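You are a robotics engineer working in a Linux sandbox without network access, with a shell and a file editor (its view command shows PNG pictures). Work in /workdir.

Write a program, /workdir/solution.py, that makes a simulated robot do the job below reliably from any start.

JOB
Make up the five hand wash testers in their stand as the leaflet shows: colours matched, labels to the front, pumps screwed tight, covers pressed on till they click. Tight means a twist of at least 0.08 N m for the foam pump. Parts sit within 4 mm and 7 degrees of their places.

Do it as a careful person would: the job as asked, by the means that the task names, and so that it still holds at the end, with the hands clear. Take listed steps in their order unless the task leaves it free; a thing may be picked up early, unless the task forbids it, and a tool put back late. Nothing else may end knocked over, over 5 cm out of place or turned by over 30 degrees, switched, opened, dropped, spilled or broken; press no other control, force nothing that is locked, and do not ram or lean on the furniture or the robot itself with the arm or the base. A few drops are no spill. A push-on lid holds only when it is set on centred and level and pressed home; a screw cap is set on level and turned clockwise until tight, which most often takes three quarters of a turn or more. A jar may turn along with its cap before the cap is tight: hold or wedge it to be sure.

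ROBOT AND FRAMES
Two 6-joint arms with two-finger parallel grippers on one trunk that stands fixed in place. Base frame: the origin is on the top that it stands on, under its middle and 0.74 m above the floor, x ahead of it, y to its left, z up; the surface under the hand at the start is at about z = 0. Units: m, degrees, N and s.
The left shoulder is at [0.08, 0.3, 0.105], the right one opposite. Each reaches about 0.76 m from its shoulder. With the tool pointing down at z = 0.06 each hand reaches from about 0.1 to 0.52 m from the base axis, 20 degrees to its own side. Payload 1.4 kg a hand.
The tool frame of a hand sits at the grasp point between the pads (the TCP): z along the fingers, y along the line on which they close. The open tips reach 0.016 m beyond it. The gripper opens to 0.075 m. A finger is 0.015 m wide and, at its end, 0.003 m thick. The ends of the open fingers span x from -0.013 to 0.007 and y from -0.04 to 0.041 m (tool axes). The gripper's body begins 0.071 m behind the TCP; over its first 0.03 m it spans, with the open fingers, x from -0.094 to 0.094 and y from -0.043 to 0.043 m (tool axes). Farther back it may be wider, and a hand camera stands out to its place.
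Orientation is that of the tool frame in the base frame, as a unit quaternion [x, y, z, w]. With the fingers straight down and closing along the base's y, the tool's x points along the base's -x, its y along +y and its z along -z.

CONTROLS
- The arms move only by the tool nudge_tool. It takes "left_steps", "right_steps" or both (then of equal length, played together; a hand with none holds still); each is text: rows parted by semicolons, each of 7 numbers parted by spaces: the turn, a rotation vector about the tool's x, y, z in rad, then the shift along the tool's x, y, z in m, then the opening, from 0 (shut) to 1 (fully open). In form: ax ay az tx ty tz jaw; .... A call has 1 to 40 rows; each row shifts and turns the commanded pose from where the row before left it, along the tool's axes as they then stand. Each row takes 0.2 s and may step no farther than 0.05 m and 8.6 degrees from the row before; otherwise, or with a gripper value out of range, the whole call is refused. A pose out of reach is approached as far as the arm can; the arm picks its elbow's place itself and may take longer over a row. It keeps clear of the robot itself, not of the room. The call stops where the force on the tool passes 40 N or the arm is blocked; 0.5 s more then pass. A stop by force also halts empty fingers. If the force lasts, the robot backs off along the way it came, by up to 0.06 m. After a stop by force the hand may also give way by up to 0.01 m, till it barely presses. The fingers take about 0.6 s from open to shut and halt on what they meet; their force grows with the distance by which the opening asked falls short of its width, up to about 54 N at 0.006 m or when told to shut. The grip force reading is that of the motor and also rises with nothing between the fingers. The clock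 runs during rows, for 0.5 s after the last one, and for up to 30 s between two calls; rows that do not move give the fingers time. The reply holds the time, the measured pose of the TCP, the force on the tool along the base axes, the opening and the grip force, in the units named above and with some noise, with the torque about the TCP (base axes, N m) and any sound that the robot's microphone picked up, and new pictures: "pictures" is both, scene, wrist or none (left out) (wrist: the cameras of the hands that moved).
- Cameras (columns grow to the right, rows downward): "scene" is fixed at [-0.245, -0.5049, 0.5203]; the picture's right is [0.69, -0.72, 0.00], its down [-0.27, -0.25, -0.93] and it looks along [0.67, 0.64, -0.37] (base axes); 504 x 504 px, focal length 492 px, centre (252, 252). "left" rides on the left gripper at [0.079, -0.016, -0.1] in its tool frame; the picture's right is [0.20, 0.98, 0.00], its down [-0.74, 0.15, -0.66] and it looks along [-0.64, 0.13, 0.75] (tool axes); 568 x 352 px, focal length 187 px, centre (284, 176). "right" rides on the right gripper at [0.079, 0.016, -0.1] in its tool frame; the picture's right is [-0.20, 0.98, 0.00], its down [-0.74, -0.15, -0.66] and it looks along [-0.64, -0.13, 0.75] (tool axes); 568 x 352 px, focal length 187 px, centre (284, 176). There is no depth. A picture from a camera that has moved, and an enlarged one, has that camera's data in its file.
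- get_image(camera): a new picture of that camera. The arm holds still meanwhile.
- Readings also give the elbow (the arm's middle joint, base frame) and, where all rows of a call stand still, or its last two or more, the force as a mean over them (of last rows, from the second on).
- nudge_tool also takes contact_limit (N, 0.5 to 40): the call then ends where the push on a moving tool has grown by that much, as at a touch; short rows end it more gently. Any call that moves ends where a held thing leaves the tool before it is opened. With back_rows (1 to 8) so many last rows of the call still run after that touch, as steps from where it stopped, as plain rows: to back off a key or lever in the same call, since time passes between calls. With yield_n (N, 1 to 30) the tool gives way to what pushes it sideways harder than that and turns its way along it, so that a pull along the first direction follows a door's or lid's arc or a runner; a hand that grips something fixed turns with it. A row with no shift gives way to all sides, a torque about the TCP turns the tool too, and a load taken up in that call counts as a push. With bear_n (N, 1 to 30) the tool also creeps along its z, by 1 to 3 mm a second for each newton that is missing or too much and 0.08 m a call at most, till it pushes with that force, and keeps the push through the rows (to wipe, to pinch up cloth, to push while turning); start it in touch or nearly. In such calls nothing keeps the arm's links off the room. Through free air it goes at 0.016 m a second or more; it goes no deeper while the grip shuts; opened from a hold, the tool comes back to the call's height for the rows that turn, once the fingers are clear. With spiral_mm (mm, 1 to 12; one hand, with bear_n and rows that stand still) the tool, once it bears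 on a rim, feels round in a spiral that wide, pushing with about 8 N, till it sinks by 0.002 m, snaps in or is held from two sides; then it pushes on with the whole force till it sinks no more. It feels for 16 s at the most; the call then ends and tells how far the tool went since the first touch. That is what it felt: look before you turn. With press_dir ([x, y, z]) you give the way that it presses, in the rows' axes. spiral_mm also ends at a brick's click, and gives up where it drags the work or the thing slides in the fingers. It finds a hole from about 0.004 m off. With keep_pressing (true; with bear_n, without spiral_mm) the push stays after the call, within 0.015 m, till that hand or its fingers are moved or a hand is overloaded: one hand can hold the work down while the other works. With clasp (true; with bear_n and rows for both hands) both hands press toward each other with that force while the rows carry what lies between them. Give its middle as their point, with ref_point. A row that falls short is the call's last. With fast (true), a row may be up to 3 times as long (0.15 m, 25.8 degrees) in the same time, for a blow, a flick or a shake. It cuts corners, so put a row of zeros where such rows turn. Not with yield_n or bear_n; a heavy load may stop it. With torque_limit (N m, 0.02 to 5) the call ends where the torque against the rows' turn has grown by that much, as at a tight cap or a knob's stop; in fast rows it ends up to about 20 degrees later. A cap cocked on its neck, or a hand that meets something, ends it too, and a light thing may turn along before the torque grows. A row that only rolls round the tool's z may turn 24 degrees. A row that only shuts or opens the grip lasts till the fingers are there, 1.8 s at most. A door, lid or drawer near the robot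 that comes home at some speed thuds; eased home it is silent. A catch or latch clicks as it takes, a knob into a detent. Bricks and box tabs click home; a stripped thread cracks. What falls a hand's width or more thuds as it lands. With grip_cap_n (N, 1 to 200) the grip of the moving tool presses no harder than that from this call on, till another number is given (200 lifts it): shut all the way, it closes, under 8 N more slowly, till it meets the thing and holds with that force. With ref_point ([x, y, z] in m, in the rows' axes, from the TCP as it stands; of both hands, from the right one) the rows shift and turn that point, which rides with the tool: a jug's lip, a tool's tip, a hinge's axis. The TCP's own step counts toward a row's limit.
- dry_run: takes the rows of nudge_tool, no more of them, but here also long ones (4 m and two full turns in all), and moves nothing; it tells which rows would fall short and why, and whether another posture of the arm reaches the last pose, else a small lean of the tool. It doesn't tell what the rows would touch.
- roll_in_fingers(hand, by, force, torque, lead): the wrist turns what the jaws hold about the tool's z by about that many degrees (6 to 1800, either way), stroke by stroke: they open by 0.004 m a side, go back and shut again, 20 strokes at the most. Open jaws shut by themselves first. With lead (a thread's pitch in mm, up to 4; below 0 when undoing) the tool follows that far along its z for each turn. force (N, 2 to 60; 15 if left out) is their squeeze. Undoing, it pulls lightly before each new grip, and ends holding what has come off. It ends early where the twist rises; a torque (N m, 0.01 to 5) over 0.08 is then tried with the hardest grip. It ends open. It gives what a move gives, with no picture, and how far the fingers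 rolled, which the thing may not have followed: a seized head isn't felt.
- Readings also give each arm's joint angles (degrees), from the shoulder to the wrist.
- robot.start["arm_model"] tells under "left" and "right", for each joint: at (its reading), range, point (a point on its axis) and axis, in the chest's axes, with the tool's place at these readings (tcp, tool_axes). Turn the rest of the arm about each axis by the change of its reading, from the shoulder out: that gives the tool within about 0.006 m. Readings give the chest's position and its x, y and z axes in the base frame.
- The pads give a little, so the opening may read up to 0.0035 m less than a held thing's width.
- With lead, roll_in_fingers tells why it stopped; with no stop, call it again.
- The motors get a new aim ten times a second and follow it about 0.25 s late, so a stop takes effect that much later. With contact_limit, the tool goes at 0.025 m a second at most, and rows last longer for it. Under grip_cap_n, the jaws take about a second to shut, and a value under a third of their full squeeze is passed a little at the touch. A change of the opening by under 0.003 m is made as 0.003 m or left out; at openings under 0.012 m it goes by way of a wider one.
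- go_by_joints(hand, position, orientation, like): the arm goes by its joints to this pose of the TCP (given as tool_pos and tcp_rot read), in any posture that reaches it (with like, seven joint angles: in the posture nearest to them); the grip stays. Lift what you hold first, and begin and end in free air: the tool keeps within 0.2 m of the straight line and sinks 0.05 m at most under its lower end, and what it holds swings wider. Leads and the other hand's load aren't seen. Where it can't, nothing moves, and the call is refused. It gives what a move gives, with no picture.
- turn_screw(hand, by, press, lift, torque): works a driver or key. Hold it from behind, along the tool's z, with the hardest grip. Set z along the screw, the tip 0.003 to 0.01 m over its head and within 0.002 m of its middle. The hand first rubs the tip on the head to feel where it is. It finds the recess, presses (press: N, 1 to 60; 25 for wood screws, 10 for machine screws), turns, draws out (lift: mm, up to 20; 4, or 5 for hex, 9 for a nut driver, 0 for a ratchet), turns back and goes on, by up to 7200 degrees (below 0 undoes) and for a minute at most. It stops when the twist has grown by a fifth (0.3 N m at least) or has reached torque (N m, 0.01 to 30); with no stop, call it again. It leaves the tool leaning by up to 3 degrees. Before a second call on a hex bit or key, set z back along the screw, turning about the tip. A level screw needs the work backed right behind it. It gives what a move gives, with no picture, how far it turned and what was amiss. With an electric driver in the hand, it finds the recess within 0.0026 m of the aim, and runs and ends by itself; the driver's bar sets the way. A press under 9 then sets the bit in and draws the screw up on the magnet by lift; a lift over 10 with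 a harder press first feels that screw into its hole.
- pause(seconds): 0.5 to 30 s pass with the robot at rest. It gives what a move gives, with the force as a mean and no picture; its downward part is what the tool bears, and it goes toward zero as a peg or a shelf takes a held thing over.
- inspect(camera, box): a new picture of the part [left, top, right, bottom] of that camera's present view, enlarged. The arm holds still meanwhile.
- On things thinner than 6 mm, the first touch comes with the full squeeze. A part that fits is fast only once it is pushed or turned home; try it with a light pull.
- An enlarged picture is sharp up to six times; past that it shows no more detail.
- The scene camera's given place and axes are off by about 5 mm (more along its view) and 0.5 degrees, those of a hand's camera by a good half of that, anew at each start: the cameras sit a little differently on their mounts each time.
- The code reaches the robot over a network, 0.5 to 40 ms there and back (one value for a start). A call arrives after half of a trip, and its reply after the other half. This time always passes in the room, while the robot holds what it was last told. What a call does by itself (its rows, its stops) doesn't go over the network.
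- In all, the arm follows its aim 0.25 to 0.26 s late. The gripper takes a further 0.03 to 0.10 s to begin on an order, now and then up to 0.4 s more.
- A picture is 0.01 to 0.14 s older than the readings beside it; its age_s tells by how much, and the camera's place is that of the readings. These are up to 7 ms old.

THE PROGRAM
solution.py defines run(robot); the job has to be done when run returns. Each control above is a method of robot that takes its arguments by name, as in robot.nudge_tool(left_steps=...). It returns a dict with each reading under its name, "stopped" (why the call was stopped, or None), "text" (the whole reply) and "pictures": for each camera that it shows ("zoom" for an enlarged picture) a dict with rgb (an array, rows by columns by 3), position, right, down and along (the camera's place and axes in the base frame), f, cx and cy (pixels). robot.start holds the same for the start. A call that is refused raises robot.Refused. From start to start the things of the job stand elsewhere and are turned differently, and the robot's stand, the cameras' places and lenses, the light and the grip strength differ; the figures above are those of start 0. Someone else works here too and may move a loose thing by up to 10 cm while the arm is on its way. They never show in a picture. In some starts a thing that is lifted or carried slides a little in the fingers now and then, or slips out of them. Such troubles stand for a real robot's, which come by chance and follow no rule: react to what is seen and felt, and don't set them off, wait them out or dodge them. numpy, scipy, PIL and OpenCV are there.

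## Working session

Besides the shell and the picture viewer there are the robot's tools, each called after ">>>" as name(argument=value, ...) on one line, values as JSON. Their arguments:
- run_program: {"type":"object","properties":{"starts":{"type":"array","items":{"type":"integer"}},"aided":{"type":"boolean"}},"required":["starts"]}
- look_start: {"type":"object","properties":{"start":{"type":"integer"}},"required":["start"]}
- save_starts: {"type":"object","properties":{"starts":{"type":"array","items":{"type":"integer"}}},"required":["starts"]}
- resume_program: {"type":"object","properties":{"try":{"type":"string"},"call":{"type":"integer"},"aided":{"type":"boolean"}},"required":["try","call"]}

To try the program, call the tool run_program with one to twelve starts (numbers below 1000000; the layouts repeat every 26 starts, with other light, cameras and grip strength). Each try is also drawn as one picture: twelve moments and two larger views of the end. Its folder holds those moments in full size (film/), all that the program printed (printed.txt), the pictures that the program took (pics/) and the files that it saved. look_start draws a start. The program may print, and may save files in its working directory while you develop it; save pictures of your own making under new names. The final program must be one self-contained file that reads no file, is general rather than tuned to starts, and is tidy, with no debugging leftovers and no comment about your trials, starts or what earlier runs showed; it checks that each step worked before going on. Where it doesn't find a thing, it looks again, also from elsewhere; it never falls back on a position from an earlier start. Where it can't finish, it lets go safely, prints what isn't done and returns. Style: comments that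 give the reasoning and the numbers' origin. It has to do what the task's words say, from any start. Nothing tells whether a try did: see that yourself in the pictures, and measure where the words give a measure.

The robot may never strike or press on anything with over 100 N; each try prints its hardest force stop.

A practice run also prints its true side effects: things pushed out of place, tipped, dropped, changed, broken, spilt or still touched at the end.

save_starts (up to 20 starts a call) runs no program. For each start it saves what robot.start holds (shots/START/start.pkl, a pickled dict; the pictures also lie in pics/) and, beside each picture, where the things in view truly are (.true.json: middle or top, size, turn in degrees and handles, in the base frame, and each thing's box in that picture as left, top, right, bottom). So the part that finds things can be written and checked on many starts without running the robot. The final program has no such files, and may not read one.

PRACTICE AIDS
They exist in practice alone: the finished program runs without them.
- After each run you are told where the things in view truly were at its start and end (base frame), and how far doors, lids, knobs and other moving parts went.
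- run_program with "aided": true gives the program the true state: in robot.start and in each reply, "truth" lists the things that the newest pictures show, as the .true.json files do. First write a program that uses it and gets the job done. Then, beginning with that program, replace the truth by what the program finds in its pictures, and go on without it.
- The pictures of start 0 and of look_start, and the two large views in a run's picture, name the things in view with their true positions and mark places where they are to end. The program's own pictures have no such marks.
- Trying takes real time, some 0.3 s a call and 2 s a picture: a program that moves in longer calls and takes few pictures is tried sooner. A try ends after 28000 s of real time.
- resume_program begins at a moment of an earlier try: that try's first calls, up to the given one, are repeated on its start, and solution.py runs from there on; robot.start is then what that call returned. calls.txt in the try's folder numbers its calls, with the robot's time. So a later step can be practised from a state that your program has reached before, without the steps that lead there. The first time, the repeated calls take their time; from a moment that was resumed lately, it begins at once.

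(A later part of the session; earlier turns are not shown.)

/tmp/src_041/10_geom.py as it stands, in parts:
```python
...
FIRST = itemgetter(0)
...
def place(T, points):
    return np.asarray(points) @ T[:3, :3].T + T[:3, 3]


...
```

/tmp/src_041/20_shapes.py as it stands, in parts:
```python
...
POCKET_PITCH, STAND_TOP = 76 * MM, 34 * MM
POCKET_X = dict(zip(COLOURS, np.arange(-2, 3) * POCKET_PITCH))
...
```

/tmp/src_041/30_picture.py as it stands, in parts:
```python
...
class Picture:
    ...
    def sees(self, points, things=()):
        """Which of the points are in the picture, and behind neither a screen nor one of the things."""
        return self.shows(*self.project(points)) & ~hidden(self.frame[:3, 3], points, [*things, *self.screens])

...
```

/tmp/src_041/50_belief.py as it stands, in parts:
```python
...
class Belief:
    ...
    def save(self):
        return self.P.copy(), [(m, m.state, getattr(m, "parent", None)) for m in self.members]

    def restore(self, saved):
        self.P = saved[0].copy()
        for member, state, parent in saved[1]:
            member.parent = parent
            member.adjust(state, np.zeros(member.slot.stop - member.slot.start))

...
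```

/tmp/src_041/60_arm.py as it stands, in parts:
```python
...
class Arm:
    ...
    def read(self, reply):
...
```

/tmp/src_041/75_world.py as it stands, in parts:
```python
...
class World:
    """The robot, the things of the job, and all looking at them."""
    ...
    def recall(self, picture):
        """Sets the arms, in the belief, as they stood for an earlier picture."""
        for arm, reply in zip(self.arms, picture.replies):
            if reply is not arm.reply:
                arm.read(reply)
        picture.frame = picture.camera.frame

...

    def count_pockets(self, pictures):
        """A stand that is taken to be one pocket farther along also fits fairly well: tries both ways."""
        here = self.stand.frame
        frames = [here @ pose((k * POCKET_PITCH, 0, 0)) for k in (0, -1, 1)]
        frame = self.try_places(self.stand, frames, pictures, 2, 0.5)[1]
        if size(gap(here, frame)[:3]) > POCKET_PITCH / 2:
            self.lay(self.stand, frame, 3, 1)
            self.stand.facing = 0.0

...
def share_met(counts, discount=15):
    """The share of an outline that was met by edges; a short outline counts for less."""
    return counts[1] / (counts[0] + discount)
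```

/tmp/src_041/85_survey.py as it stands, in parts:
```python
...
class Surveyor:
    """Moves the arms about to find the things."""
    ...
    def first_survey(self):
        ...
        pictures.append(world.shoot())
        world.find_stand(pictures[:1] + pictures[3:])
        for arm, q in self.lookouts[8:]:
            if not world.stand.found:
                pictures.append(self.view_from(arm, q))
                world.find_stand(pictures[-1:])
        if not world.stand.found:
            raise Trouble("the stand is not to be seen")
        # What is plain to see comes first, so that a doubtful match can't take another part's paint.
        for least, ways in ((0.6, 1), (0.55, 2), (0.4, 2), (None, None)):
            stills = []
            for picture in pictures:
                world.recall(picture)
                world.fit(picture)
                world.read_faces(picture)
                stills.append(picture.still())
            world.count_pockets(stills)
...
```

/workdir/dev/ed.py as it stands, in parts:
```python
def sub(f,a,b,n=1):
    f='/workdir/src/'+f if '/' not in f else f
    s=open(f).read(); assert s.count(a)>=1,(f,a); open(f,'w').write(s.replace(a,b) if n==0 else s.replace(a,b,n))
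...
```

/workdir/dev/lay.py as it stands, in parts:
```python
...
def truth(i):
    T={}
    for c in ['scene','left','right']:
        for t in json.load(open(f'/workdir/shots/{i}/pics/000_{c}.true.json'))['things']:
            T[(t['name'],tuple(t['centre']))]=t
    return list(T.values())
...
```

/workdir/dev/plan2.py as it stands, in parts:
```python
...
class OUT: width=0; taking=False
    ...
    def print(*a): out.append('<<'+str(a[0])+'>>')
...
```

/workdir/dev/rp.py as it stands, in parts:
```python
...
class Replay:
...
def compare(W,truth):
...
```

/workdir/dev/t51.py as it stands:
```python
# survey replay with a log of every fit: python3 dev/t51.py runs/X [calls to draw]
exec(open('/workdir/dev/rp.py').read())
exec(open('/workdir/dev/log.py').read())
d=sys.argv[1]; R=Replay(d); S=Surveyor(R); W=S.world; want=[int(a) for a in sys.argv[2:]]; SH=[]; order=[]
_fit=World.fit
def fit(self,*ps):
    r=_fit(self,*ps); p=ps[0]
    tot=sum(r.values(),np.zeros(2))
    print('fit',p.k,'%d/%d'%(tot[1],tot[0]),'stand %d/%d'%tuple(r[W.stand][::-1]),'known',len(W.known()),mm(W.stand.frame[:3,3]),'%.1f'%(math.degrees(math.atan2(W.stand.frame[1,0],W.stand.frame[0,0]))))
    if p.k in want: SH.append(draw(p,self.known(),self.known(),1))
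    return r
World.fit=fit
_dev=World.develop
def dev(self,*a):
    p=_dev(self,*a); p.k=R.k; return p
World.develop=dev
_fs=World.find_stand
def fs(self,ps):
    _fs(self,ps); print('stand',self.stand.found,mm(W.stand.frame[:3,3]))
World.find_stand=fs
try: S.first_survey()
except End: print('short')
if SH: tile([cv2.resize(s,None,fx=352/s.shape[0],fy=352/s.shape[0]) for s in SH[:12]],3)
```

View /workdir/dev/m.png

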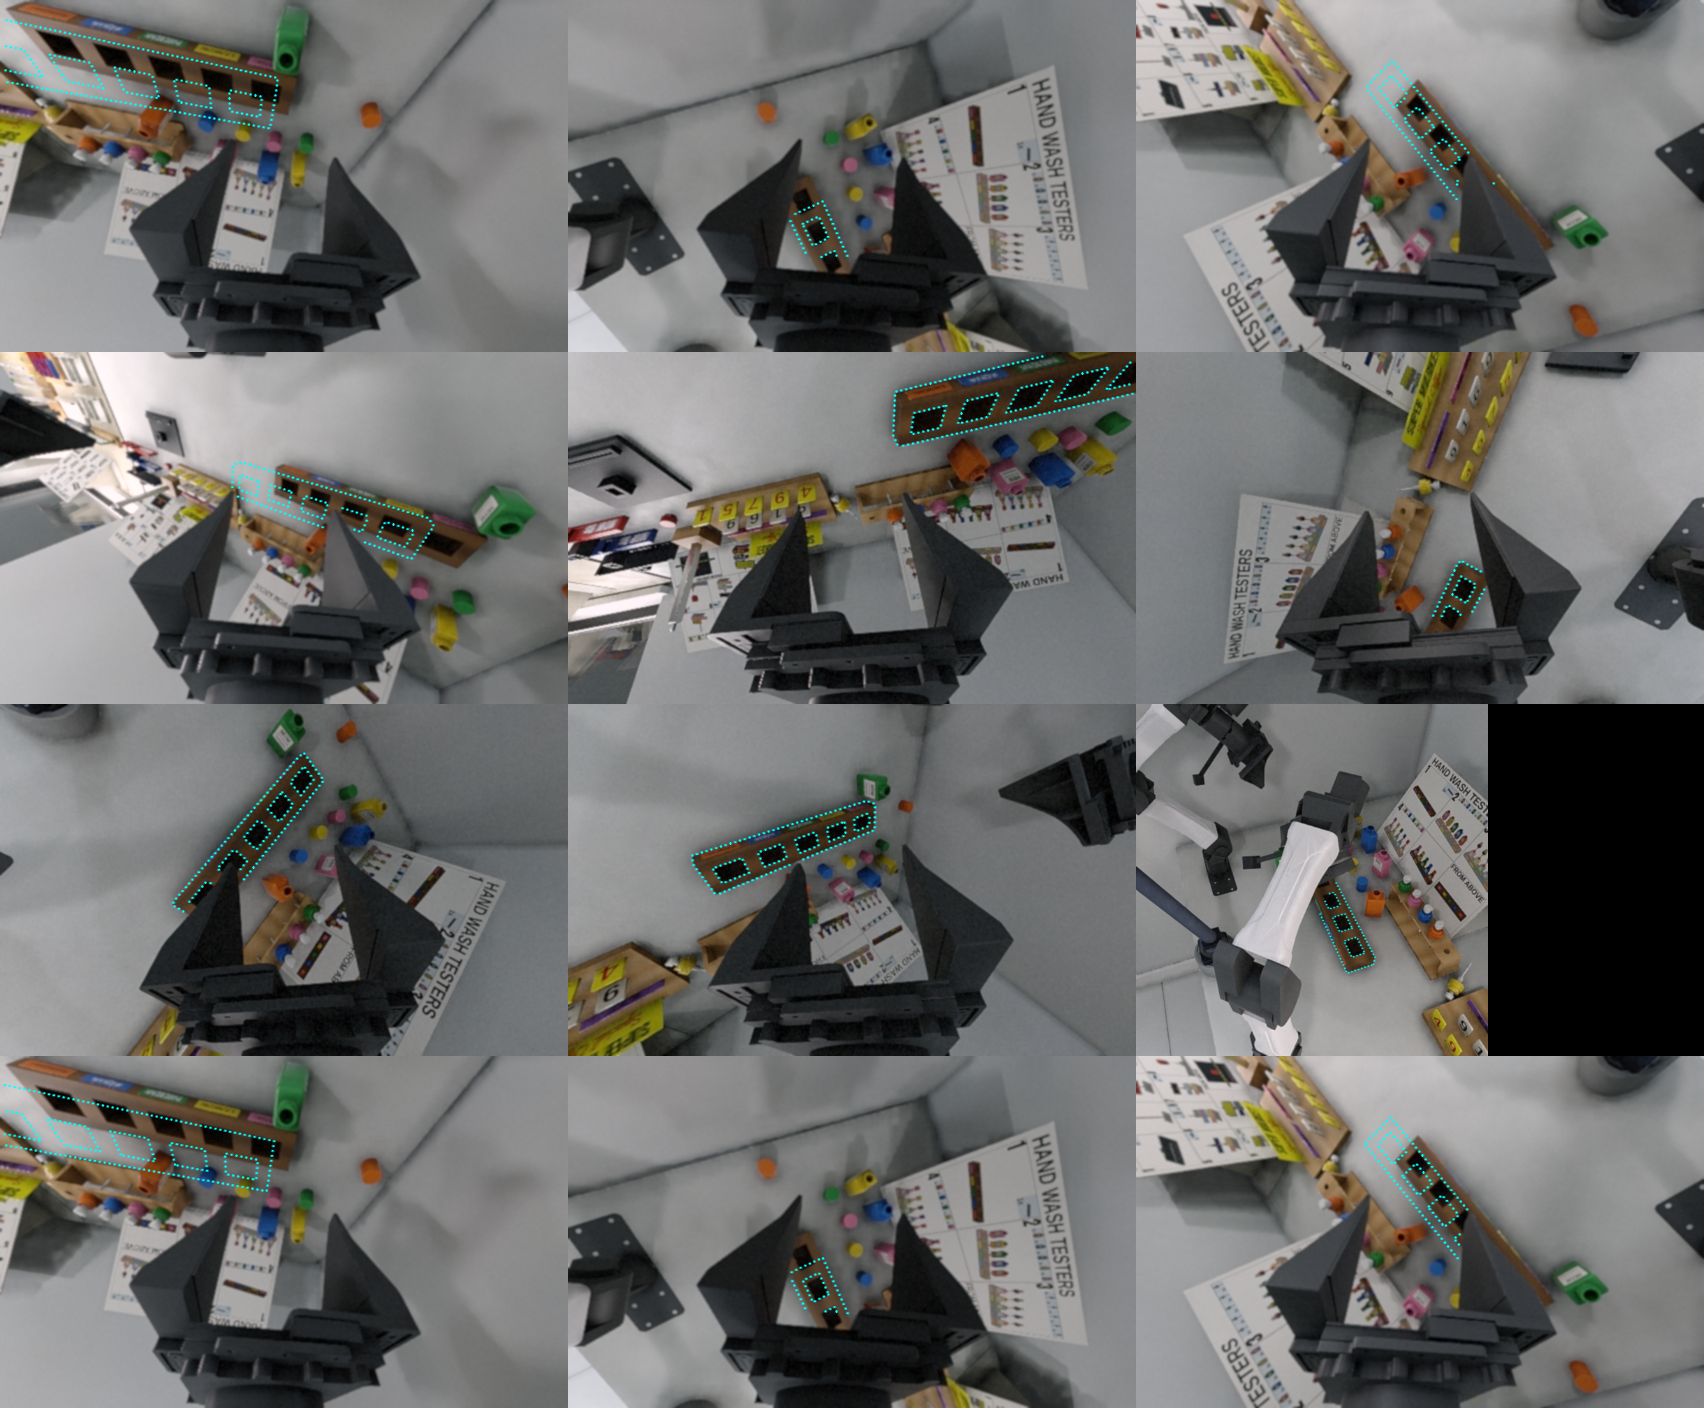

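```bash
cd /workdir; cat src/40_chain.py; sed -n 1,110p src/60_arm.py
```

```text
# ---------------------------------------------------------------- kinematics

REAL_JOINTS = [0, 1, 3, 4, 5, 6]    # the third of the seven readings is a dummy


def turns(axis, angles):
    """Rotation matrices about one axis for an array of angles."""
    K = np.cross(np.eye(3), axis)
    a = np.asarray(angles)[..., None, None]
    return np.eye(3) + np.sin(a) * K + (1 - np.cos(a)) * (K @ K)


def spin(R, v):
    return (R @ np.asarray(v)[..., None])[..., 0]


def angle_about(axis, a, b):
    """The turn about axis that brings a in line with b."""
    return np.arctan2(np.cross(a, b) @ axis, (a * b).sum(-1) - (a @ axis) * (b @ axis))


class Chain:
    """One arm's geometry as the robot describes it. All methods take whole arrays of poses."""

    def __init__(self, model, chest):
        self.at = np.radians(model["at"])[REAL_JOINTS]
        self.low, self.high = np.radians(model["range"])[REAL_JOINTS].T
        self.points = np.array(model["point"])[REAL_JOINTS] + chest
        self.axes = np.array([unit(a) for a in np.array(model["axis"])[REAL_JOINTS]])
        self.home = pose(np.add(model["tcp"], chest), rot(rotvec(np.array(model["tool_axes"]).T)))
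        # The last two axes cross in the plane of the arm, which allows a solution in closed form.
        self.wrist = self.points[5] + self.axes[5] * ((self.points[4] - self.points[5]) @ self.axes[5])
        # A straight elbow and a wrist turned square to the arm lose a freedom: keep well short of both.
        straight = self.at[2] - angle_about(self.axes[1], *np.diff(self.points[1:4], axis=0))
        self.low[2] = straight + 15 * DEG
        self.low[4] += 12 * DEG
        self.high[4] -= 12 * DEG

    def links(self, q):
        """How each link has moved from where the model shows it."""
        T = np.zeros(q.shape + (4, 4))
        for i in range(6):
            R = turns(self.axes[i], q[..., i] - self.at[i])
            T[..., i, :3, :3], T[..., i, :3, 3], T[..., i, 3, 3] = R, self.points[i] - R @ self.points[i], 1
            if i:
                T[..., i, :, :] = T[..., i - 1, :, :] @ T[..., i, :, :]
        return T

    def forward(self, q):
        return self.links(q)[..., 5, :, :] @ self.home

    def screws(self, q, about=np.zeros(3)):
        """Shift of the point `about` and turn of the hand for a unit turn of each joint (6 by 6)."""
        T = self.links(q)
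        axes = spin(T[:, :3, :3], self.axes)
        points = spin(T[:, :3, :3], self.points) + T[:, :3, 3]
        return np.vstack([np.cross(axes, about - points).T, axes.T])

    def solve(self, T):
        """Joint angles, elbow up, for tool poses; not a number where a pose is too far off."""
        (p1, p2, p3, p4, _, _), (a1, a2, _, _, a5, a6) = self.points, self.axes
        D = T @ inverse(self.home)
        wrist = D[..., :3, :3] @ self.wrist + D[..., :3, 3]
        t1 = angle_about(a1, self.wrist - p1, wrist - p1)
        back = turns(a1, -t1)
        R = back @ D[..., :3, :3]
        side, across = a2 @ a6, a2 @ np.cross(a5, a6)
        t5 = (np.arcsin(np.clip((R @ a6) @ a2, -1, 1)) - math.asin(side)) * np.sign(across)
        R5 = turns(a5, t5)
        pitch = angle_about(a2, R5 @ a6, R @ a6)
        t6 = angle_about(a6, a2 @ R, a2 @ R5)
        reach = spin(back, wrist - p1) + p1 - turns(a2, pitch) @ (self.wrist - p4) - p2
        upper, fore = p3 - p2, p4 - p3
        bend = ((reach ** 2).sum(-1) - upper @ upper - fore @ fore) / (2 * size(upper) * size(fore))
        t3 = np.arccos(np.where(np.abs(bend) < 1, bend, np.nan)) - angle_about(a2, upper, fore)
        t2 = angle_about(a2, upper + turns(a2, t3) @ fore, reach)
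        return self.at + np.stack([t1, t2, t3, wrap(pitch - t2 - t3), t5, t6], -1)

    def room(self, q):
        """How far the tightest joint is from its end; below 0 where there is no solution."""
        return np.nan_to_num(np.minimum(q - self.low, self.high - q).min(-1), nan=-1.0)
# ---------------------------------------------------------------- an arm

# Measured on the arms, shoulder to wrist: the joints' springs (N m / rad), how far friction leaves each
# short of its aim, and the play between its motor, which is read, and its link.
STIFFNESS = np.array([80.0, 80.0, 80.0, 10.0, 10.0, 10.0])
DEADBAND = np.array([0.4, 0.68, 0.62, 0.66, 0.55, 0.5]) * DEG
PLAY = np.array([0.15, 0.05, 0.04, 0.04, 0.12, 0.09]) * DEG
# How far the readings are off for good, and how far that wanders with the posture.
OFFSET = np.array([0.8, 0.8, 0.8, 3.5, 3.5, 3.5]) * DEG
SLACK = np.array([0.1, 0.1, 0.1, 0.18, 0.18, 0.18]) * DEG
ROW_SHIFT, ROW_TURN = 0.033, 7.2 * DEG    # a row may take 0.05 m and 8.6 degrees; the rest is for the lead


class Stopped(Trouble):
    """The robot ended a move early."""


def limb(link, a, b):
    """A rod from a to b, 45 mm in radius, that moves with one of the arm's links."""
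    rod = Thing(Shape([turned(None, (-40, 45), (size(b - a) / MM + 40, 45))]))
    rod.link, rod.home = link, pose(a, rot(unit(np.cross(UP, b - a)) * math.acos(unit(b - a)[2])))
    return rod


class Arm:
    """One arm. The poses it is given and tells are true ones, as far as the filter knows them.

    Its state in the filter: six joint offsets, six slacks that fade as it moves, and a shift.
    """

    def __init__(self, robot, side, belief, lens_frame):
        self.robot, self.side, self.belief = robot, side, belief
        self.sign = 1 if side == "left" else -1
        self.chain = Chain(robot.start["arm_model"][side], np.array(robot.start["chest position"]))
        self.state, self.q, self.play = np.zeros(15), self.chain.at.copy(), np.zeros(6)
        self.opening, self.held, self.partner, self.sounds, self.free_at = FULL_OPENING, None, None, "", 0.0
        belief.admit(self, np.r_[OFFSET, SLACK, [3 * MM] * 3])
        self.fingers = [Thing(finger_shape(s), parent=self) for s in (1, -1)]
        # The forearm's tube starts 60 mm above the elbow's axis, and a motor stands 40 mm out from the wrist.
        # Sideways, the elbow needs 90 mm.
        shoulder, elbow, wrist, hinge = self.chain.points[1:5]
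        crest = elbow + 0.06 * unit(np.cross(np.cross(wrist - elbow, UP), wrist - elbow))
        motor = hinge + 0.04 * unit((hinge - wrist) @ self.chain.axes[4] * self.chain.axes[4])
        self.limbs = [limb(1, shoulder, elbow), limb(2, crest, wrist), limb(3, wrist, hinge)]
        self.knuckles = [(1, (shoulder + 2 * elbow) / 3, 0.045), (2, elbow, 0.054), (3, hinge, 0.045), (3, motor, 0.035)]
        self.knuckles += [(2, point, 0.04) for point in [*np.linspace(crest, wrist, 5), elbow + (0, self.sign * 0.05, 0)]]
        self.read(robot.start)
        self.forget_aim()
        self.trail = [self.q]
        self.lens = belief.admit(Thing(LENS, inverse(self.frame) @ lens_frame, self), [2.5 * MM] * 3 + [0.3 * DEG] * 3)
        self.body = self.fingers + self.limbs + [self.lens, Thing(HAND, np.eye(4), self)]

    # ---- where it is

    def adjust(self, state, step):
        self.state = state + step
        self.offsets = self.state[:6] + self.state[6:12]
        self.angles = self.q + self.offsets - PLAY * self.play
        # Whatever the offsets, the hand starts within millimetres of where it is read.
        at_start = self.chain.forward(self.chain.at + self.state[:6])[:3, 3]
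        self.shift = self.state[12:] + self.chain.home[:3, 3] - at_start
        self.frame, self.rates = shifted(self.chain.forward(self.angles), self.shift), None

    def motion(self, n):
        if self.rates is None:
            screws = self.chain.screws(self.angles, -self.shift)
            at_start = self.chain.screws(self.chain.at + self.state[:6], self.chain.home[:3, 3])
            self.rates = np.hstack([screws - np.eye(6, 3) @ at_start[:3], screws, np.eye(6, 3)])
        M = np.zeros((6, n))
        M[:, self.slot] = self.rates
        return M

    def read(self, reply):
        self.reply = reply
        # The angles come rounded to 0.1 degrees; the pose, good to 0.1 mm, sharpens them.
        q = np.radians(self.reading("joint angles"))[REAL_JOINTS]
        told = pose(self.reading("tool_pos"), from_quaternion(self.reading("tcp_rot")))
        weight = 1 / np.array([0.1 * MM] * 3 + [0.06 * DEG] * 3)
        J = self.chain.screws(q, told[:3, 3]) * weight[:, None]
        q += np.linalg.solve(J.T @ J + np.eye(6) / (0.04 * DEG) ** 2, J.T @ (weight * gap(self.chain.forward(q), told)))
        turn, self.q = q - self.q, q
        self.play = np.clip(self.play + turn / (0.25 * DEG), -1, 1)
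        keep = 0.98 * np.exp(-np.abs(turn).sum() / (40 * DEG) - np.minimum(np.abs(turn) / (3 * DEG), 0.1))
        slack, P = np.arange(6, 12) + self.slot.start, self.belief.P
        P[slack, :] *= keep[:, None]
        P[:, slack] *= keep
        P[slack, slack] += SLACK ** 2 * (1 - keep ** 2)
        P[slack - 6, slack - 6] += (SLACK / 4) ** 2 * (1 - keep ** 2)
        self.adjust(self.state * np.r_[np.ones(6), keep, np.ones(3)], 0)
        self.width = self.reading("width")
        for finger, side in zip(self.fingers, (1, -1)):
            finger.state = pose((0, side * self.width / 2, 0))
        links = self.chain.links(self.angles)
        for rod in self.limbs:
            rod.state = shifted(links[rod.link] @ rod.home, self.shift)

    def heed(self, reply):
        """Takes in a reply for both arms: one at rest still creeps, by some 2 mm in two minutes."""
        self.read(reply)
        self.partner.read(reply)

    def reading(self, name):
        return self.reply[f"{self.side}_{name}"]

    def solve(self, T):
        """The readings at which the hand truly has these poses."""
        return self.chain.solve(shifted(T, -self.shift)) - self.offsets

    def forward(self, q):
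        return shifted(self.chain.forward(q + self.offsets), self.shift)
```

```bash
cd /workdir; python3 dev/t51.py runs/041_start1014 | awk '{printf "%s %s %s | ", $2,$3,$5; if (NR%12==1) print ""}'; echo; grep -v "shift\|gate\|measure" runs/041_start1014/trace.txt | cut -c1-150 | head -70
```

```text
True [286.4, -0.0] | 
0 159/197 159/197 | 0 75/77 75/77 | 0 0/0 0/0 | 7 185/217 185/217 | 10 71/74 71/74 | 13 156/159 156/159 | 16 168/207 168/207 | 21 36/76 36/76 | 24 0/10 0/10 | 27 0/157 0/157 | 30 0/135 0/135 | 31 46/75 46/75 | 
0 239/285 159/197 | 0 224/245 75/77 | 0 0/0 0/0 | 7 297/350 183/217 | 10 184/215 70/74 | 13 158/162 156/159 | 16 220/281 166/207 | 21 0/132 0/77 | 24 0/10 0/10 | 27 0/238 0/153 | 30 0/205 0/135 | 31 153/204 46/76 | 
0 291/350 159/196 | 0 298/337 75/77 | 0 0/0 0/0 | 7 342/399 182/216 | 10 220/258 69/73 | 13 159/163 157/160 | 16 259/325 167/207 | 21 0/204 0/78 | 24 0/14 0/10 | 27 0/276 0/151 | 30 0/242 0/135 | 31 153/207 46/76 | 
0 396/503 159/196 | 0 342/405 75/77 | 0 0/111 0/0 | 7 429/533 182/216 | 10 261/333 70/73 | 13 216/260 158/160 | 16 303/397 167/208 | 21 0/343 0/79 | 24 0/84 0/7 | 27 0/376 0/154 | 30 0/305 0/136 | 31 235/309 46/76 | 

   42s c31 SURVEY [] wall 547.7 cpu 82
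   42s c31 TAKE yellow bottle left cost 0.1 w 32 tilt 10 lean 0 facing 9.0 [251.1, 460.2, 0.4] 
   75s c34   MOVED pink bottle False 0.0 0.0 0.0 / 0.0 0.0 0.0 [30.  0.] 
   75s c34   MOVED yellow bottle False 0.0 0.0 0.0 / 0.0 0.0 0.0 [20.  0.] 
   75s c34   MOVED green bottle False 0.0 0.0 0.0 / 0.0 0.0 0.0 [23.  0.] 
   75s c34   MOVED blue bottle False 0.0 0.0 0.0 / 0.0 0.0 0.0 [13.  0.] 
   75s c34   MOVED pink cover False 0.0 0.0 0.0 / 0.0 0.0 0.0 [12.  0.] 
   75s c34   MOVED yellow cover False 0.0 0.0 0.0 / 0.0 0.0 0.0 [14.  0.] 
   75s c34   MOVED blue cover False 0.0 0.0 0.0 / 0.0 0.0 0.0 [21.  0.] 
   75s c34   MOVED pink pump False 0.0 0.0 0.0 / 0.0 0.0 0.0 [29.  0.] 
   75s c34   MOVED green pump False 0.0 0.0 0.0 / 0.0 0.0 0.0 [21.  0.] 
   79s c39 !! take the yellow bottle is not as it was
   79s c42   MOVED orange cover False 0.0 0.0 0.0 / 0.0 0.0 0.0 [9. 0.] 
  121s c51   FLIP pink bottle -0.3 
  121s c51   FLIP blue cover -0.05 
  141s c54 LOOKED ROUND from 39 ['pink bottle', 'yellow bottle', 'green bottle', 'blue bottle', 'pink cover', 'yellow cover', 'blue cover', 'pink pump
  141s c54 TAKE pink bottle left cost 0.2 w 32 tilt 10 lean 0 facing 2.1 [444.7, 203.2, 0.1] 
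  159s c57   MOVED pink bottle False 0.0 0.0 0.0 / 0.0 0.0 0.0 [26.  0.] 
  159s c57   MOVED yellow bottle False 0.0 0.0 0.0 / 0.0 0.0 0.0 [25.  0.] 
  159s c57   MOVED green bottle False 0.0 0.0 0.0 / 0.0 0.0 0.0 [19.  0.] 
  159s c57   MOVED blue bottle False 0.0 0.0 0.0 / 0.0 0.0 0.0 [14.  0.] 
  159s c57   MOVED pink cover False 0.0 0.0 0.0 / 0.0 0.0 0.0 [11.  0.] 
  159s c57   MOVED yellow cover False 0.0 0.0 0.0 / 0.0 0.0 0.0 [12.  0.] 
  159s c57   MOVED blue cover False 0.0 0.0 0.0 / 0.0 0.0 0.0 [16.  0.] 
  159s c57   MOVED orange cover False 0.0 0.0 0.0 / 0.0 0.0 0.0 [10.  0.] 
  159s c57   MOVED pink pump False 0.0 0.0 0.0 / 0.0 0.0 0.0 [19.  0.] 
  159s c57   MOVED green pump False 0.0 0.0 0.0 / 0.0 0.0 0.0 [15.  0.] 
  159s c57   MOVED blue pump False 0.0 0.0 0.0 / 0.0 0.0 0.0 [22.  0.] 
  159s c57   MOVED orange pump False 0.0 0.0 0.0 / 0.0 0.0 0.0 [28.  0.] 
  163s c62   RELOCATE stand 0.0 False
  163s c62   RELOCATE rack 0.0 False
  163s c62 !! take the pink bottle is not as it was
  163s c65   FLIP pink bottle -1.0 
  244s c83 LOOKED ROUND from 62 ['pink bottle', 'yellow bottle', 'green bottle', 'blue bottle', 'pink cover', 'yellow cover', 'blue cover', 'orange co
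  244s c83 TAKE blue bottle left cost 0.4 w 32 tilt 20 lean 0 facing 35.9 [462.1, 452.4, -0.1] 
  258s c88   MOVED yellow cover False 0.0 0.0 0.0 / 0.0 0.0 0.0 [48.  0.] 
  258s c88   MOVED orange cover False 0.0 0.0 0.0 / 0.0 0.0 0.0 [74.  4.] 
  266s c99   held 31.6 share 0.57 -0.2 0.1 -0.4 / -0.1 -0.4 0.2 
  266s c99   to home tilt 20
  274s c104     slid 0.1 -0.1 -0.0 / 0.3 0.2 0.1 share 0.33 
  280s c107     slid -0.0 -0.1 -0.1 / 0.1 -0.1 -0.0 share 0.34 
  292s c113     slid -0.0 -0.0 0.1 / -0.0 0.1 0.0 share 0.32 
  296s c116     slid -0.2 0.0 0.1 / -0.0 -0.0 -0.0 share 0.32 
  301s c123   MOVED pink bottle False 0.0 0.0 0.0 / 0.0 0.0 0.0 [25.  0.] 
  301s c123   MOVED yellow bottle False 0.0 0.0 0.0 / 0.0 0.0 0.0 [25.  0.] 
  301s c123   MOVED blue cover False 0.0 0.0 0.0 / 0.0 0.0 0.0 [17.  0.] 
  301s c123   MOVED pink pump False 0.0 0.0 0.0 / 0.0 0.0 0.0 [20.  0.] 
  301s c123   MOVED green pump False 0.0 0.0 0.0 / 0.0 0.0 0.0 [14.  0.] 
  301s c123   MOVED blue pump False 0.0 0.0 0.0 / 0.0 0.0 0.0 [24.  0.] 
  301s c123   MOVED orange pump False 0.0 0.0 0.0 / 0.0 0.0 0.0 [27.  0.] 
  384s c138 LOOKED ROUND from 120 ['yellow cover', 'orange cover'] [] [('yellow cover', True, [430.9, 263.8, -0.0], 0, ''), ('orange cover', True, [35
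  384s c138 TAKE green bottle left cost 0.5 w 32 tilt 10 lean 0 facing 125.0 [443.3, 346.2, 0.1] 
  396s c141   MOVED pink bottle False 0.0 0.0 0.0 / 0.0 0.0 0.0 [23.  0.] 
  396s c141   MOVED yellow bottle False 0.0 0.0 0.0 / 0.0 0.0 0.0 [21.  0.] 
  396s c141   MOVED green bottle False 0.0 0.0 0.0 / 0.0 0.0 0.0 [20.  0.] 
  396s c141   MOVED pink cover False 0.0 0.0 0.0 / 0.0 0.0 0.0 [13.  0.] 
  396s c141   MOVED green cover False 0.0 0.0 0.0 / 0.0 0.0 0.0 [11.  0.] 
  396s c141   MOVED orange cover False 0.0 0.0 0.0 / 0.0 0.0 0.0 [9. 0.] 
  400s c146 !! take the green bottle is not as it was
  400s c149   MOVED yellow cover False 0.0 0.0 0.0 / 0.0 0.0 0.0 [16.  0.] 
  440s c169 LOOKED ROUND from 146 ['pink bottle', 'yellow bottle', 'green bottle', 'pink cover', 'green cover', 'orange cover'] [] [('pink bottle', Tr
  440s c169 TAKE yellow bottle left cost 0.1 w 32 tilt 10 lean 0 facing 2.0 [250.6, 460.2, 0.1] 
  446s c172   MOVED yellow bottle False 0.0 0.0 0.0 / 0.0 0.0 0.0 [21.  0.] 
  446s c172   MOVED green bottle False 0.0 0.0 0.0 / 0.0 0.0 0.0 [20.  0.] 
  446s c172   MOVED pink cover False 0.0 0.0 0.0 / 0.0 0.0 0.0 [14.  0.] 
  446s c172   MOVED green cover False 0.0 0.0 0.0 / 0.0 0.0 0.0 [10.  0.] 
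  446s c172   MOVED orange cover False 0.0 0.0 0.0 / 0.0 0.0 0.0 [9. 0.] 
  450s c177 !! take the yellow bottle is not as it was
  469s c186 LOOKED ROUND from 177 ['yellow bottle', 'green bottle', 'pink cover', 'green cover', 'orange cover'] [] [('yellow bottle', True, [250.8, 4
  469s c186 TAKE pink bottle left cost 0.2 w 32 tilt 10 lean 0 facing 39.0 [445.4, 203.3, 0.2] 
```

```bash
cd /workdir; for s in 1016 1017 1018 1019 1020 1021 1022 1023 1024 1025; do echo $s; python3 dev/t51.py runs/041_start$s | awk 'NR>1{printf "%s ", $3; if (NR%12==1) print ""}' | sed -n '1p;4p'; done
```

```text
1016
140/172 0/0 0/0 137/151 18/19 201/202 186/233 35/39 0/4 183/186 136/169 123/154 
329/416 230/299 159/201 371/471 124/175 322/375 399/485 271/340 95/143 369/423 277/356 300/363 
1017
154/196 0/0 0/0 64/68 0/6 192/217 224/241 0/1 0/0 186/192 162/201 86/114 
334/412 224/269 135/169 295/389 116/137 336/419 447/564 178/290 44/90 354/447 341/472 247/314 
1018
156/195 0/0 0/0 121/135 27/30 194/200 182/232 47/89 0/10 184/188 133/166 124/170 
402/490 200/258 81/117 349/444 155/226 319/396 354/445 312/374 40/73 363/430 281/353 233/303 
1019
131/194 0/0 0/0 170/176 54/76 237/241 145/189 14/15 0/0 135/137 118/159 108/148 
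380/497 292/382 112/126 439/541 250/339 347/398 283/373 179/253 50/67 335/377 291/381 272/342 
1020
93/110 0/0 0/0 70/75 11/14 219/225 184/221 34/34 0/4 185/189 152/186 93/110 
214/271 217/270 142/187 376/457 174/218 366/423 360/442 237/298 96/134 330/370 312/393 195/246 
1021
163/194 0/5 0/0 152/174 33/38 197/198 188/233 49/51 0/0 171/175 117/154 143/173 
390/466 210/261 115/136 401/507 193/254 314/384 343/435 229/280 42/59 369/429 260/320 300/363 
1022
91/112 71/73 0/0 183/230 59/60 109/111 167/215 164/204 18/18 162/165 128/156 92/112 
239/294 331/396 127/176 387/519 192/242 215/284 318/405 373/455 59/80 331/373 276/332 204/255 
1023
170/208 0/0 0/0 0/1 0/7 179/224 240/269 0/0 8/8 166/197 230/234 150/196 
394/483 152/198 118/153 225/331 111/143 361/471 417/541 104/210 29/71 327/419 409/479 353/431 
1024
156/189 97/101 27/32 165/216 51/53 70/78 127/168 143/186 45/48 114/144 118/151 18/42 
368/452 300/355 146/180 373/507 166/219 198/260 277/388 288/392 121/161 295/388 265/343 171/247 
1025
118/157 84/86 0/1 194/245 69/74 125/131 170/217 130/158 9/9 149/156 103/132 43/73 
280/352 293/342 121/151 423/548 228/264 252/326 365/471 290/370 48/71 311/386 263/335 182/262 
```

```bash
cd /workdir; cat dev/ed.py; sed -n 1,75p src/30_picture.py | grep -n "def \|class " ; grep -n "def sees" -A12 src/30_picture.py; python3 - <<'E'
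exec(open('dev/ed.py').read())
sub('75_world.py','''    def count_pockets(self, pictures):''','''    def align(self, pictures):
        """Corrects one camera by its pictures of the stand.

        A view of only some pockets can be matched one pocket off, which would spoil all later ones.
        So the fullest view goes first, and then each of the others in turn, until they all agree.
        """
        def pockets_shown(picture):
            self.recall(picture)
            return picture.sees(place(self.stand.frame, [(x, 0, STAND_TOP) for x in POCKET_X.values()])).sum()

        pictures = sorted(pictures, key=pockets_shown, reverse=True)
        saved, best = self.belief.save(), (-1, None)
        for first in range(len(pictures)):
            if best[0] < 0.65:
                counts = np.zeros(2)
                for picture in pictures[first:] + pictures[:first]:
                    self.recall(picture)
                    counts += self.fit(picture)[self.stand]
                best = max(best, (share_met(counts), self.belief.save()), key=FIRST)
                self.belief.restore(saved)
        self.belief.restore(best[1])

    def count_pockets(self, pictures):''')
sub('85_survey.py','''        # What is plain to see comes first''','''        for camera in [world.camera] + [arm.lens for arm in self.arms]:
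            world.align([picture for picture in pictures if picture.camera is camera])
        # What is plain to see comes first''')
E
cat > dev/t52.py <<'E'
# survey replay: per-camera agreement at the last pass, and errors against the truth
exec(open('/workdir/dev/rp.py').read())
from lay import truth
_fit=World.fit; LOG=[]
def fit(self,*ps):
    r=_fit(self,*ps); LOG.append((ps[0].camera,sum(r.values(),np.zeros(2)))); return r
World.fit=fit
_al=World.align
def al(self,ps):
    n=len(LOG); _al(self,ps); TR.append((len(LOG)-n)//len(ps))
World.align=al
for d in sys.argv[1:]:
    R=Replay(d); S=Surveyor(R); W=S.world; t=time.time(); TR=[]
    try: st=S.first_survey()
    except End: print(d,'short'); continue
    L=LOG[-len(st):]; sh=['%.2f'%share_met(sum(c for k,c in L if k is cam)) for cam in [W.camera]+[a.lens for a in W.arms]]
    print(d[5:],'%.0fs'%(time.time()-t),TR,*sh,compare(W,truth(int(d.split('start')[1])%26)),flush=True)
E
(python3 dev/t52.py runs/041_start101[4-9] > /tmp/a.txt &  python3 dev/t52.py runs/041_start102? > /tmp/b.txt; wait); cat /tmp/a.txt /tmp/b.txt
```

```text
def sub(f,a,b,n=1):
    f='/workdir/src/'+f if '/' not in f else f
    s=open(f).read(); assert s.count(a)>=1,(f,a); open(f,'w').write(s.replace(a,b) if n==0 else s.replace(a,b,n))
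def cut(f,a,b,new):
    f='/workdir/src/'+f if '/' not in f else f
    s=open(f).read(); i=s.index(a); j=s.index(b,i+1) if b else len(s); open(f,'w').write(s[:i]+new+s[j:])
8:def hue_and_saturation(rgb):
16:def paint_share(hue, saturation, look):
24:def grey_balance(rgb):
32:class Picture:
36:    def __init__(self, data, balance):
45:    def follow_camera(self, n):
52:    def still(self):
59:    def share(self, look):
65:    def project(self, points):
71:    def shows(self, pixels, depth, border=0):
74:    def sees(self, points, things=()):
74:    def sees(self, points, things=()):
75-        """Which of the points are in the picture, and behind neither a screen nor one of the things."""
76-        return self.shows(*self.project(points)) & ~hidden(self.frame[:3, 3], points, [*things, *self.screens])
77-
78-    def sample(self, pixels):
79-        pixels = pixels.astype(np.float32)
80-        return cv2.remap(self.rgb, pixels[..., 0], pixels[..., 1], cv2.INTER_LINEAR, borderMode=cv2.BORDER_REPLICATE)
81-
82-    def find_edges(self, pixels, normals, look, reach):
83-        """How far along each outward normal the true edge lies (px), and how clear it is (0 to 1)."""
84-        band = 4
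85-        steps = np.arange(-reach - band, reach + band + 1)
86-        lines = pixels[:, None] + steps[:, None] * normals[:, None]
041_start1014 27s [1, 1, 1] 0.76 0.81 0.83 gauge -0,-2,0.1 median 0.8 bad [] missing []
041_start1015 30s [1, 1, 1] 0.77 0.72 0.78 gauge 1,1,0.2 median 0.9 bad [] missing []
041_start1016 28s [1, 1, 1] 0.80 0.80 0.79 gauge 1,-0,0.1 median 0.6 bad [] missing []
041_start1017 36s [1, 1, 1] 0.78 0.79 0.72 gauge -1,1,-0.2 median 0.9 bad [] missing []
041_start1018 33s [1, 1, 1] 0.78 0.76 0.78 gauge -0,-2,0.1 median 1.0 bad [] missing []
041_start1019 31s [1, 1, 1] 0.77 0.80 0.82 gauge -0,-2,0.2 median 0.8 bad [] missing []
041_start1020 26s [1, 1, 1] 0.76 0.82 0.81 gauge 0,1,-0.1 median 0.9 bad [] missing []
041_start1021 23s [1, 1, 1] 0.82 0.79 0.83 gauge 0,-0,0.1 median 0.7 bad ['yellow bottle:110mm', 'yellow bottle:yaw-29'] missing []
041_start1022 40s [1, 1, 1] 0.78 0.77 0.81 gauge 1,0,-0.2 median 1.0 bad [] missing []
041_start1023 41s [1, 1, 1] 0.80 0.75 0.73 gauge -2,-1,0.2 median 1.4 bad [] missing []
041_start1024 24s [1, 2, 1] 0.76 0.76 0.75 gauge 1,-2,0.1 median 1.1 bad [] missing []
041_start1025 28s [2, 1, 1] 0.74 0.79 0.78 gauge 2,-1,0.1 median 0.9 bad [] missing []
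```

```bash
cd /workdir; ls -d runs/03[2-9]_* runs/040* runs/028* | wc -l; nohup python3 dev/t52.py $(ls -d runs/032_* runs/036_* runs/039_* runs/040* runs/028*) > /tmp/old_surveys.txt 2>&1 &
cd /workdir; grep -v "shift\|gate\|measure" runs/041_start1016/trace.txt | cut -c1-170 | head -120
```

```text
42
   42s c31 SURVEY [] wall 448.2 cpu 31
   42s c33 LOOKED ROUND from 31 [] [('green', np.float32(1.5))] []
   42s c33 TAKE orange bottle left cost 0.1 w 32 tilt 10 lean 0 facing 12.8 [424.0, 165.8, -0.1] 
   95s c55   held 31.6 share 0.67 -0.7 -0.3 -1.2 / 0.3 -0.4 1.1 
   95s c55   to home tilt 10
  115s c72 TAKE yellow bottle left cost 0.1 w 46 tilt 10 lean 0 facing 13.5 [421.3, 92.4, -0.1] 
  131s c86   held 45.6 share 0.68 0.2 -0.1 -0.2 / 0.0 -0.4 -0.1 
  131s c86   to home tilt 10
  150s c112 TAKE blue bottle left cost 0.1 w 46 tilt 10 lean 0 facing 25.8 [441.7, 367.5, -0.3] 
  167s c130   held 45.6 share 0.73 -1.1 -0.0 -1.4 / -0.4 -0.0 0.1 
  167s c130   to home tilt 10
  188s c154 TAKE green bottle right cost 0.8 w 46 tilt 20 lean 0 facing 2.9 [478.9, -196.7, -0.4] 
  207s c172   held 45.9 share 0.6 0.1 -0.1 -0.0 / -0.2 -0.1 0.4 
  207s c172   to home tilt 20
  227s c190 TAKE pink bottle left cost 4.4 w 32 tilt 20 lean 0 facing 35.5 [529.6, 360.8, -0.6] 
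  244s c208   held 31.6 share 0.73 -1.8 0.0 0.1 / 0.3 -0.3 -0.4 
  244s c208   to home tilt 20
  256s c221 LOOKED ROUND from 214 ['pink bottle'] [] [('pink bottle', True, [591.5, 381.6, 16.0], 90, '')]
  256s c221 TAKE pink bottle left cost 46.6 w 46 tilt 50 lean 90 facing 2.1 [591.5, 381.6, 16.0] 
  268s c229 !! follow the left arm was held up
  271s c231 TAKE pink bottle left cost 52.3 w 46 tilt 50 lean 90 facing 2.1 [591.4, 379.1, 16.0] 
  280s c239 !! follow the left arm was held up
  283s c241 TAKE pink bottle left cost 61.8 w 46 tilt 50 lean 90 facing 2.1 [594.7, 380.0, 15.8] 
  292s c248   RELOCATE pink bottle 0.47 False
  292s c248 !! take the pink bottle is not as it was
  295s c249 TAKE pink bottle left cost 81.3 w 46 tilt 40 lean 90 facing 2.1 [600.5, 375.9, 15.8] 
  307s c259 !! follow the left arm was held up
  310s c261 TAKE pink bottle left cost 89.1 w 46 tilt 40 lean 90 facing 1.8 [601.8, 376.0, 15.8] 
  319s c267 !! follow the left arm was held up
  322s c269 TAKE pink bottle left cost 112.8 w 46 tilt 40 lean 90 facing 1.8 [606.1, 371.6, 15.8] 
  331s c275 !! follow the left arm was held up
  334s c277 TAKE pink bottle left cost 116.8 w 46 tilt 50 lean 90 facing 1.8 [606.5, 371.4, 15.8] 
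  341s c281   RELOCATE pink bottle 0.0 False
  341s c281   MOVED pink bottle False 0.0 0.0 0.0 / 0.0 0.0 0.0 [29.  0.] 
  341s c281 !! take the pink bottle is not as it was
  405s c305 LOOKED ROUND from 281 ['pink bottle'] [] [('pink bottle', True, [604.5, 372.0, 16.0], 90, '')]
  405s c305 TAKE pink bottle left cost 103.8 w 46 tilt 40 lean 90 facing 1.8 [604.5, 372.0, 16.0] 
  431s c313 !! follow the left arm was held up
  433s c315 TAKE pink bottle left cost 106.3 w 46 tilt 40 lean 90 facing 1.8 [604.5, 372.0, 16.0] 
  443s c320 !! follow the left arm was held up
  446s c322 TAKE pink bottle left cost 119.1 w 46 tilt 40 lean 90 facing 1.8 [606.5, 371.0, 16.0] 
  456s c327 !! follow the left arm was held up
  459s c329 TAKE pink bottle left cost 119.1 w 46 tilt 40 lean 90 facing 1.8 [606.2, 371.2, 16.0] 
  469s c334 !! follow the left arm was held up
  471s c336 TAKE pink bottle left cost 123.6 w 46 tilt 40 lean 90 facing 1.8 [606.4, 371.0, 16.0] 
  482s c341 !! follow the left arm was held up
  485s c343 TAKE pink bottle left cost 124.0 w 46 tilt 40 lean 90 facing 1.8 [606.2, 371.2, 16.0] 
  495s c348 !! follow the left arm was held up
  498s c350 TAKE yellow pump right cost 14.7 w 4 tilt 22 lean 106 facing 0.0 [450.0, -291.2, 36.2] 
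  506s c353   MOVED pink pump False 0.0 0.0 0.0 / 0.0 0.0 0.0 [16.  0.] 
  506s c353   MOVED green pump False 0.0 0.0 0.0 / 0.0 0.0 0.0 [19.  0.] 
  506s c353   MOVED blue pump False 0.0 0.0 0.0 / 0.0 0.0 0.0 [12.  0.] 
  506s c353   MOVED orange pump False 0.0 0.0 0.0 / 0.0 0.0 0.0 [12.  0.] 
  510s c355 !! follow the right arm was held up
  510s c357   RELOCATE rack 0.0 True
  510s c357 !! follow_up the rack has been moved
  525s c367   MOVED blue cover False 0.0 0.0 0.0 / 0.0 0.0 0.0 [15.  0.] 
  588s c381   MOVED green cover False 0.0 0.0 0.0 / 0.0 0.0 0.0 [10.  0.] 
  588s c381   MOVED yellow pump False 0.0 0.0 0.0 / 0.0 0.0 0.0 [32.  0.] 
  907s c418 LOOKED ROUND from 359 ['pink pump', 'green pump', 'blue pump', 'orange pump'] [] [('pink pump', True, [329.7, -86.7, 14.0], 1, ''), ('green pump', True, [314.
  907s c418 TAKE green pump left cost 1.9 w 33 tilt 20 lean 1 facing 0.0 [314.0, -38.6, 14.3] 
  958s c438   held 32.3 share 0.81 -0.5 0.1 0.3 / 0.2 0.1 -0.3 
  958s c438   to home tilt 20
  979s c460 SCREW green pump
 1099s c511     stop: the left arm stopped: stopped in row 3 (left hand): the torque grew by the amount asked; the commanded pose is
 1108s c519     stop: the left arm stopped: stopped in row 3 (left hand): the torque grew by the amount asked; the commanded pose is
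 1111s c524   fast True
 1111s c524 TAKE green cover left cost 0.2 w 31 tilt 10 lean 0 facing 8.2 [401.6, 228.2, -0.5] 
 1124s c541   held 30.3 share 0.8 0.0 -0.0 1.3 / -0.9 0.0 0.0 
 1124s c541   to home tilt 10
 1140s c567   to home tilt 14
 1157s c587 PRESS green cover
 1168s c598    ['heard: snap']
 1171s c603   fast True force 17.5
 1432s c662 LOOKED ROUND from 603 ['yellow pump', 'blue pump', 'orange pump'] [] [('yellow pump', False, [450.7, -291.2, 36.0], 106, ''), ('blue pump', True, [389.6, -131
 1432s c662 TAKE pink bottle left cost 126.8 w 46 tilt 50 lean 90 facing 103.5 [606.0, 371.5, 15.7] 
 1462s c674   held 45.6 share 0.82 1.0 -0.4 -0.2 / 0.3 -0.1 0.7 
 1462s c674   to ('stopover', [416.0, 122.0, 16.0], 90) tilt 50
 1490s c693   RELOCATE pink bottle 0.05 True
 1490s c693   MOVED pink bottle True 6.8 50.1 -0.2 / 0.0 -0.0 -6.6 [158.   8.] 
 1490s c693   MOVED yellow cover False -0.0 -0.0 0.0 / -0.0 -0.0 -0.0 [122.   1.] 
 1498s c701 LOOKED ROUND from 693 ['yellow cover', 'yellow pump'] [] [('yellow cover', True, [336.6, 143.6, 0.0], 0, ''), ('yellow pump', False, [450.8, -291.2, 36.0], 10
 1498s c701 TAKE pink bottle right cost 7.7 w 46 tilt 40 lean 90 facing 109.3 [422.8, 172.1, 15.8] 
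 1515s c710 !! follow the right arm was held up
 1518s c712 TAKE pink bottle right cost 10.2 w 46 tilt 40 lean 90 facing 111.2 [423.2, 172.4, 15.8] 
 1530s c722 !! follow the right arm was held up
 1532s c724 TAKE pink bottle left cost 11.2 w 46 tilt 0 lean 90 facing 113.2 [423.2, 172.4, 15.7] 
 1559s c747   held 45.6 share 0.63 -0.2 -0.0 -0.2 / -0.4 0.5 0.1 
 1559s c747   to ('stopover', [428.0, 132.0, 16.0], 90) tilt 1
 1585s c764 TAKE pink bottle left cost 6.7 w 46 tilt 45 lean 90 facing 126.6 [429.6, 132.2, 15.9] 
 1604s c781   held 45.6 share 0.53 2.0 -0.1 0.1 / -0.0 1.9 -1.5 
 1604s c781   to ('stopover', [428.0, 184.0, 0.0], 0) tilt 43
 1625s c794 TAKE pink bottle left cost 0.0 w 46 tilt 0 lean 0 facing 138.3 [428.3, 184.2, 0.0] 
 1639s c813   held 45.6 share 0.86 -1.1 -0.1 1.6 / -0.5 -0.3 0.2 
 1639s c813   to home tilt 1
 1658s c839 TAKE blue pump right cost 3.7 w 33 tilt 35 lean 38 facing 0.0 [387.5, -133.1, 20.9] 
 1666s c847   RELOCATE rack 0.0 False
 1666s c847   RELOCATE blue pump 0.0 False
 1666s c847   MOVED blue pump False 0.0 0.0 0.0 / 0.0 0.0 0.0 [80.  0.] 
 1666s c847 !! take the blue pump is not as it was
 1687s c859 LOOKED ROUND from 847 ['yellow pump', 'blue pump'] [] [('yellow pump', False, [450.9, -291.3, 36.1], 106, ''), ('blue pump', True, [348.2, -137.7, 14.4], 0, '
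 1687s c859 TAKE orange pump right cost 3.1 w 33 tilt 20 lean 0 facing 0.0 [329.7, -89.3, 14.5] 
 1697s c864   RELOCATE rack 0.15 True
 1697s c864 !! follow_up the rack has been moved
 1697s c864 TAKE blue pump right cost 2.3 w 33 tilt 19 lean 1 facing 0.0 [347.2, -138.8, 14.5] 
 1713s c878   RELOCATE rack 0.15 False
 1720s c883   held 32.6 share 0.79 -1.1 0.0 0.6 / -0.5 -1.1 -1.1 
 1720s c883   to home tilt 19
 1741s c902 SCREW blue pump
 1841s c938     stop: the left arm stopped: stopped in row 8 (left hand): the torque grew by the amount asked; the commanded pose is
 1851s c944     stop: the left arm stopped: stopped in row 3 (left hand): the torque grew by the amount asked; the commanded pose is
 1854s c948   fast True
 1854s c948 TAKE orange pump right cost 3.5 w 33 tilt 19 lean 1 facing 0.0 [327.3, -89.7, 14.6] 
 1861s c956   RELOCATE orange pump 0.39 False
 1864s c960   RELOCATE orange pump 0.3 False
 1872s c966   held 32.3 share 0.46 0.4 -0.1 0.2 / -0.1 -0.7 -0.2 
 1872s c966   to home tilt 20
 1877s c969   MOVED pink pump False 0.0 0.0 0.0 / 0.0 0.0 0.0 [26.  0.] 
 1896s c994   NOT ON BASE orange pump 
 1896s c1000   NOT ON BASE orange pump 
```

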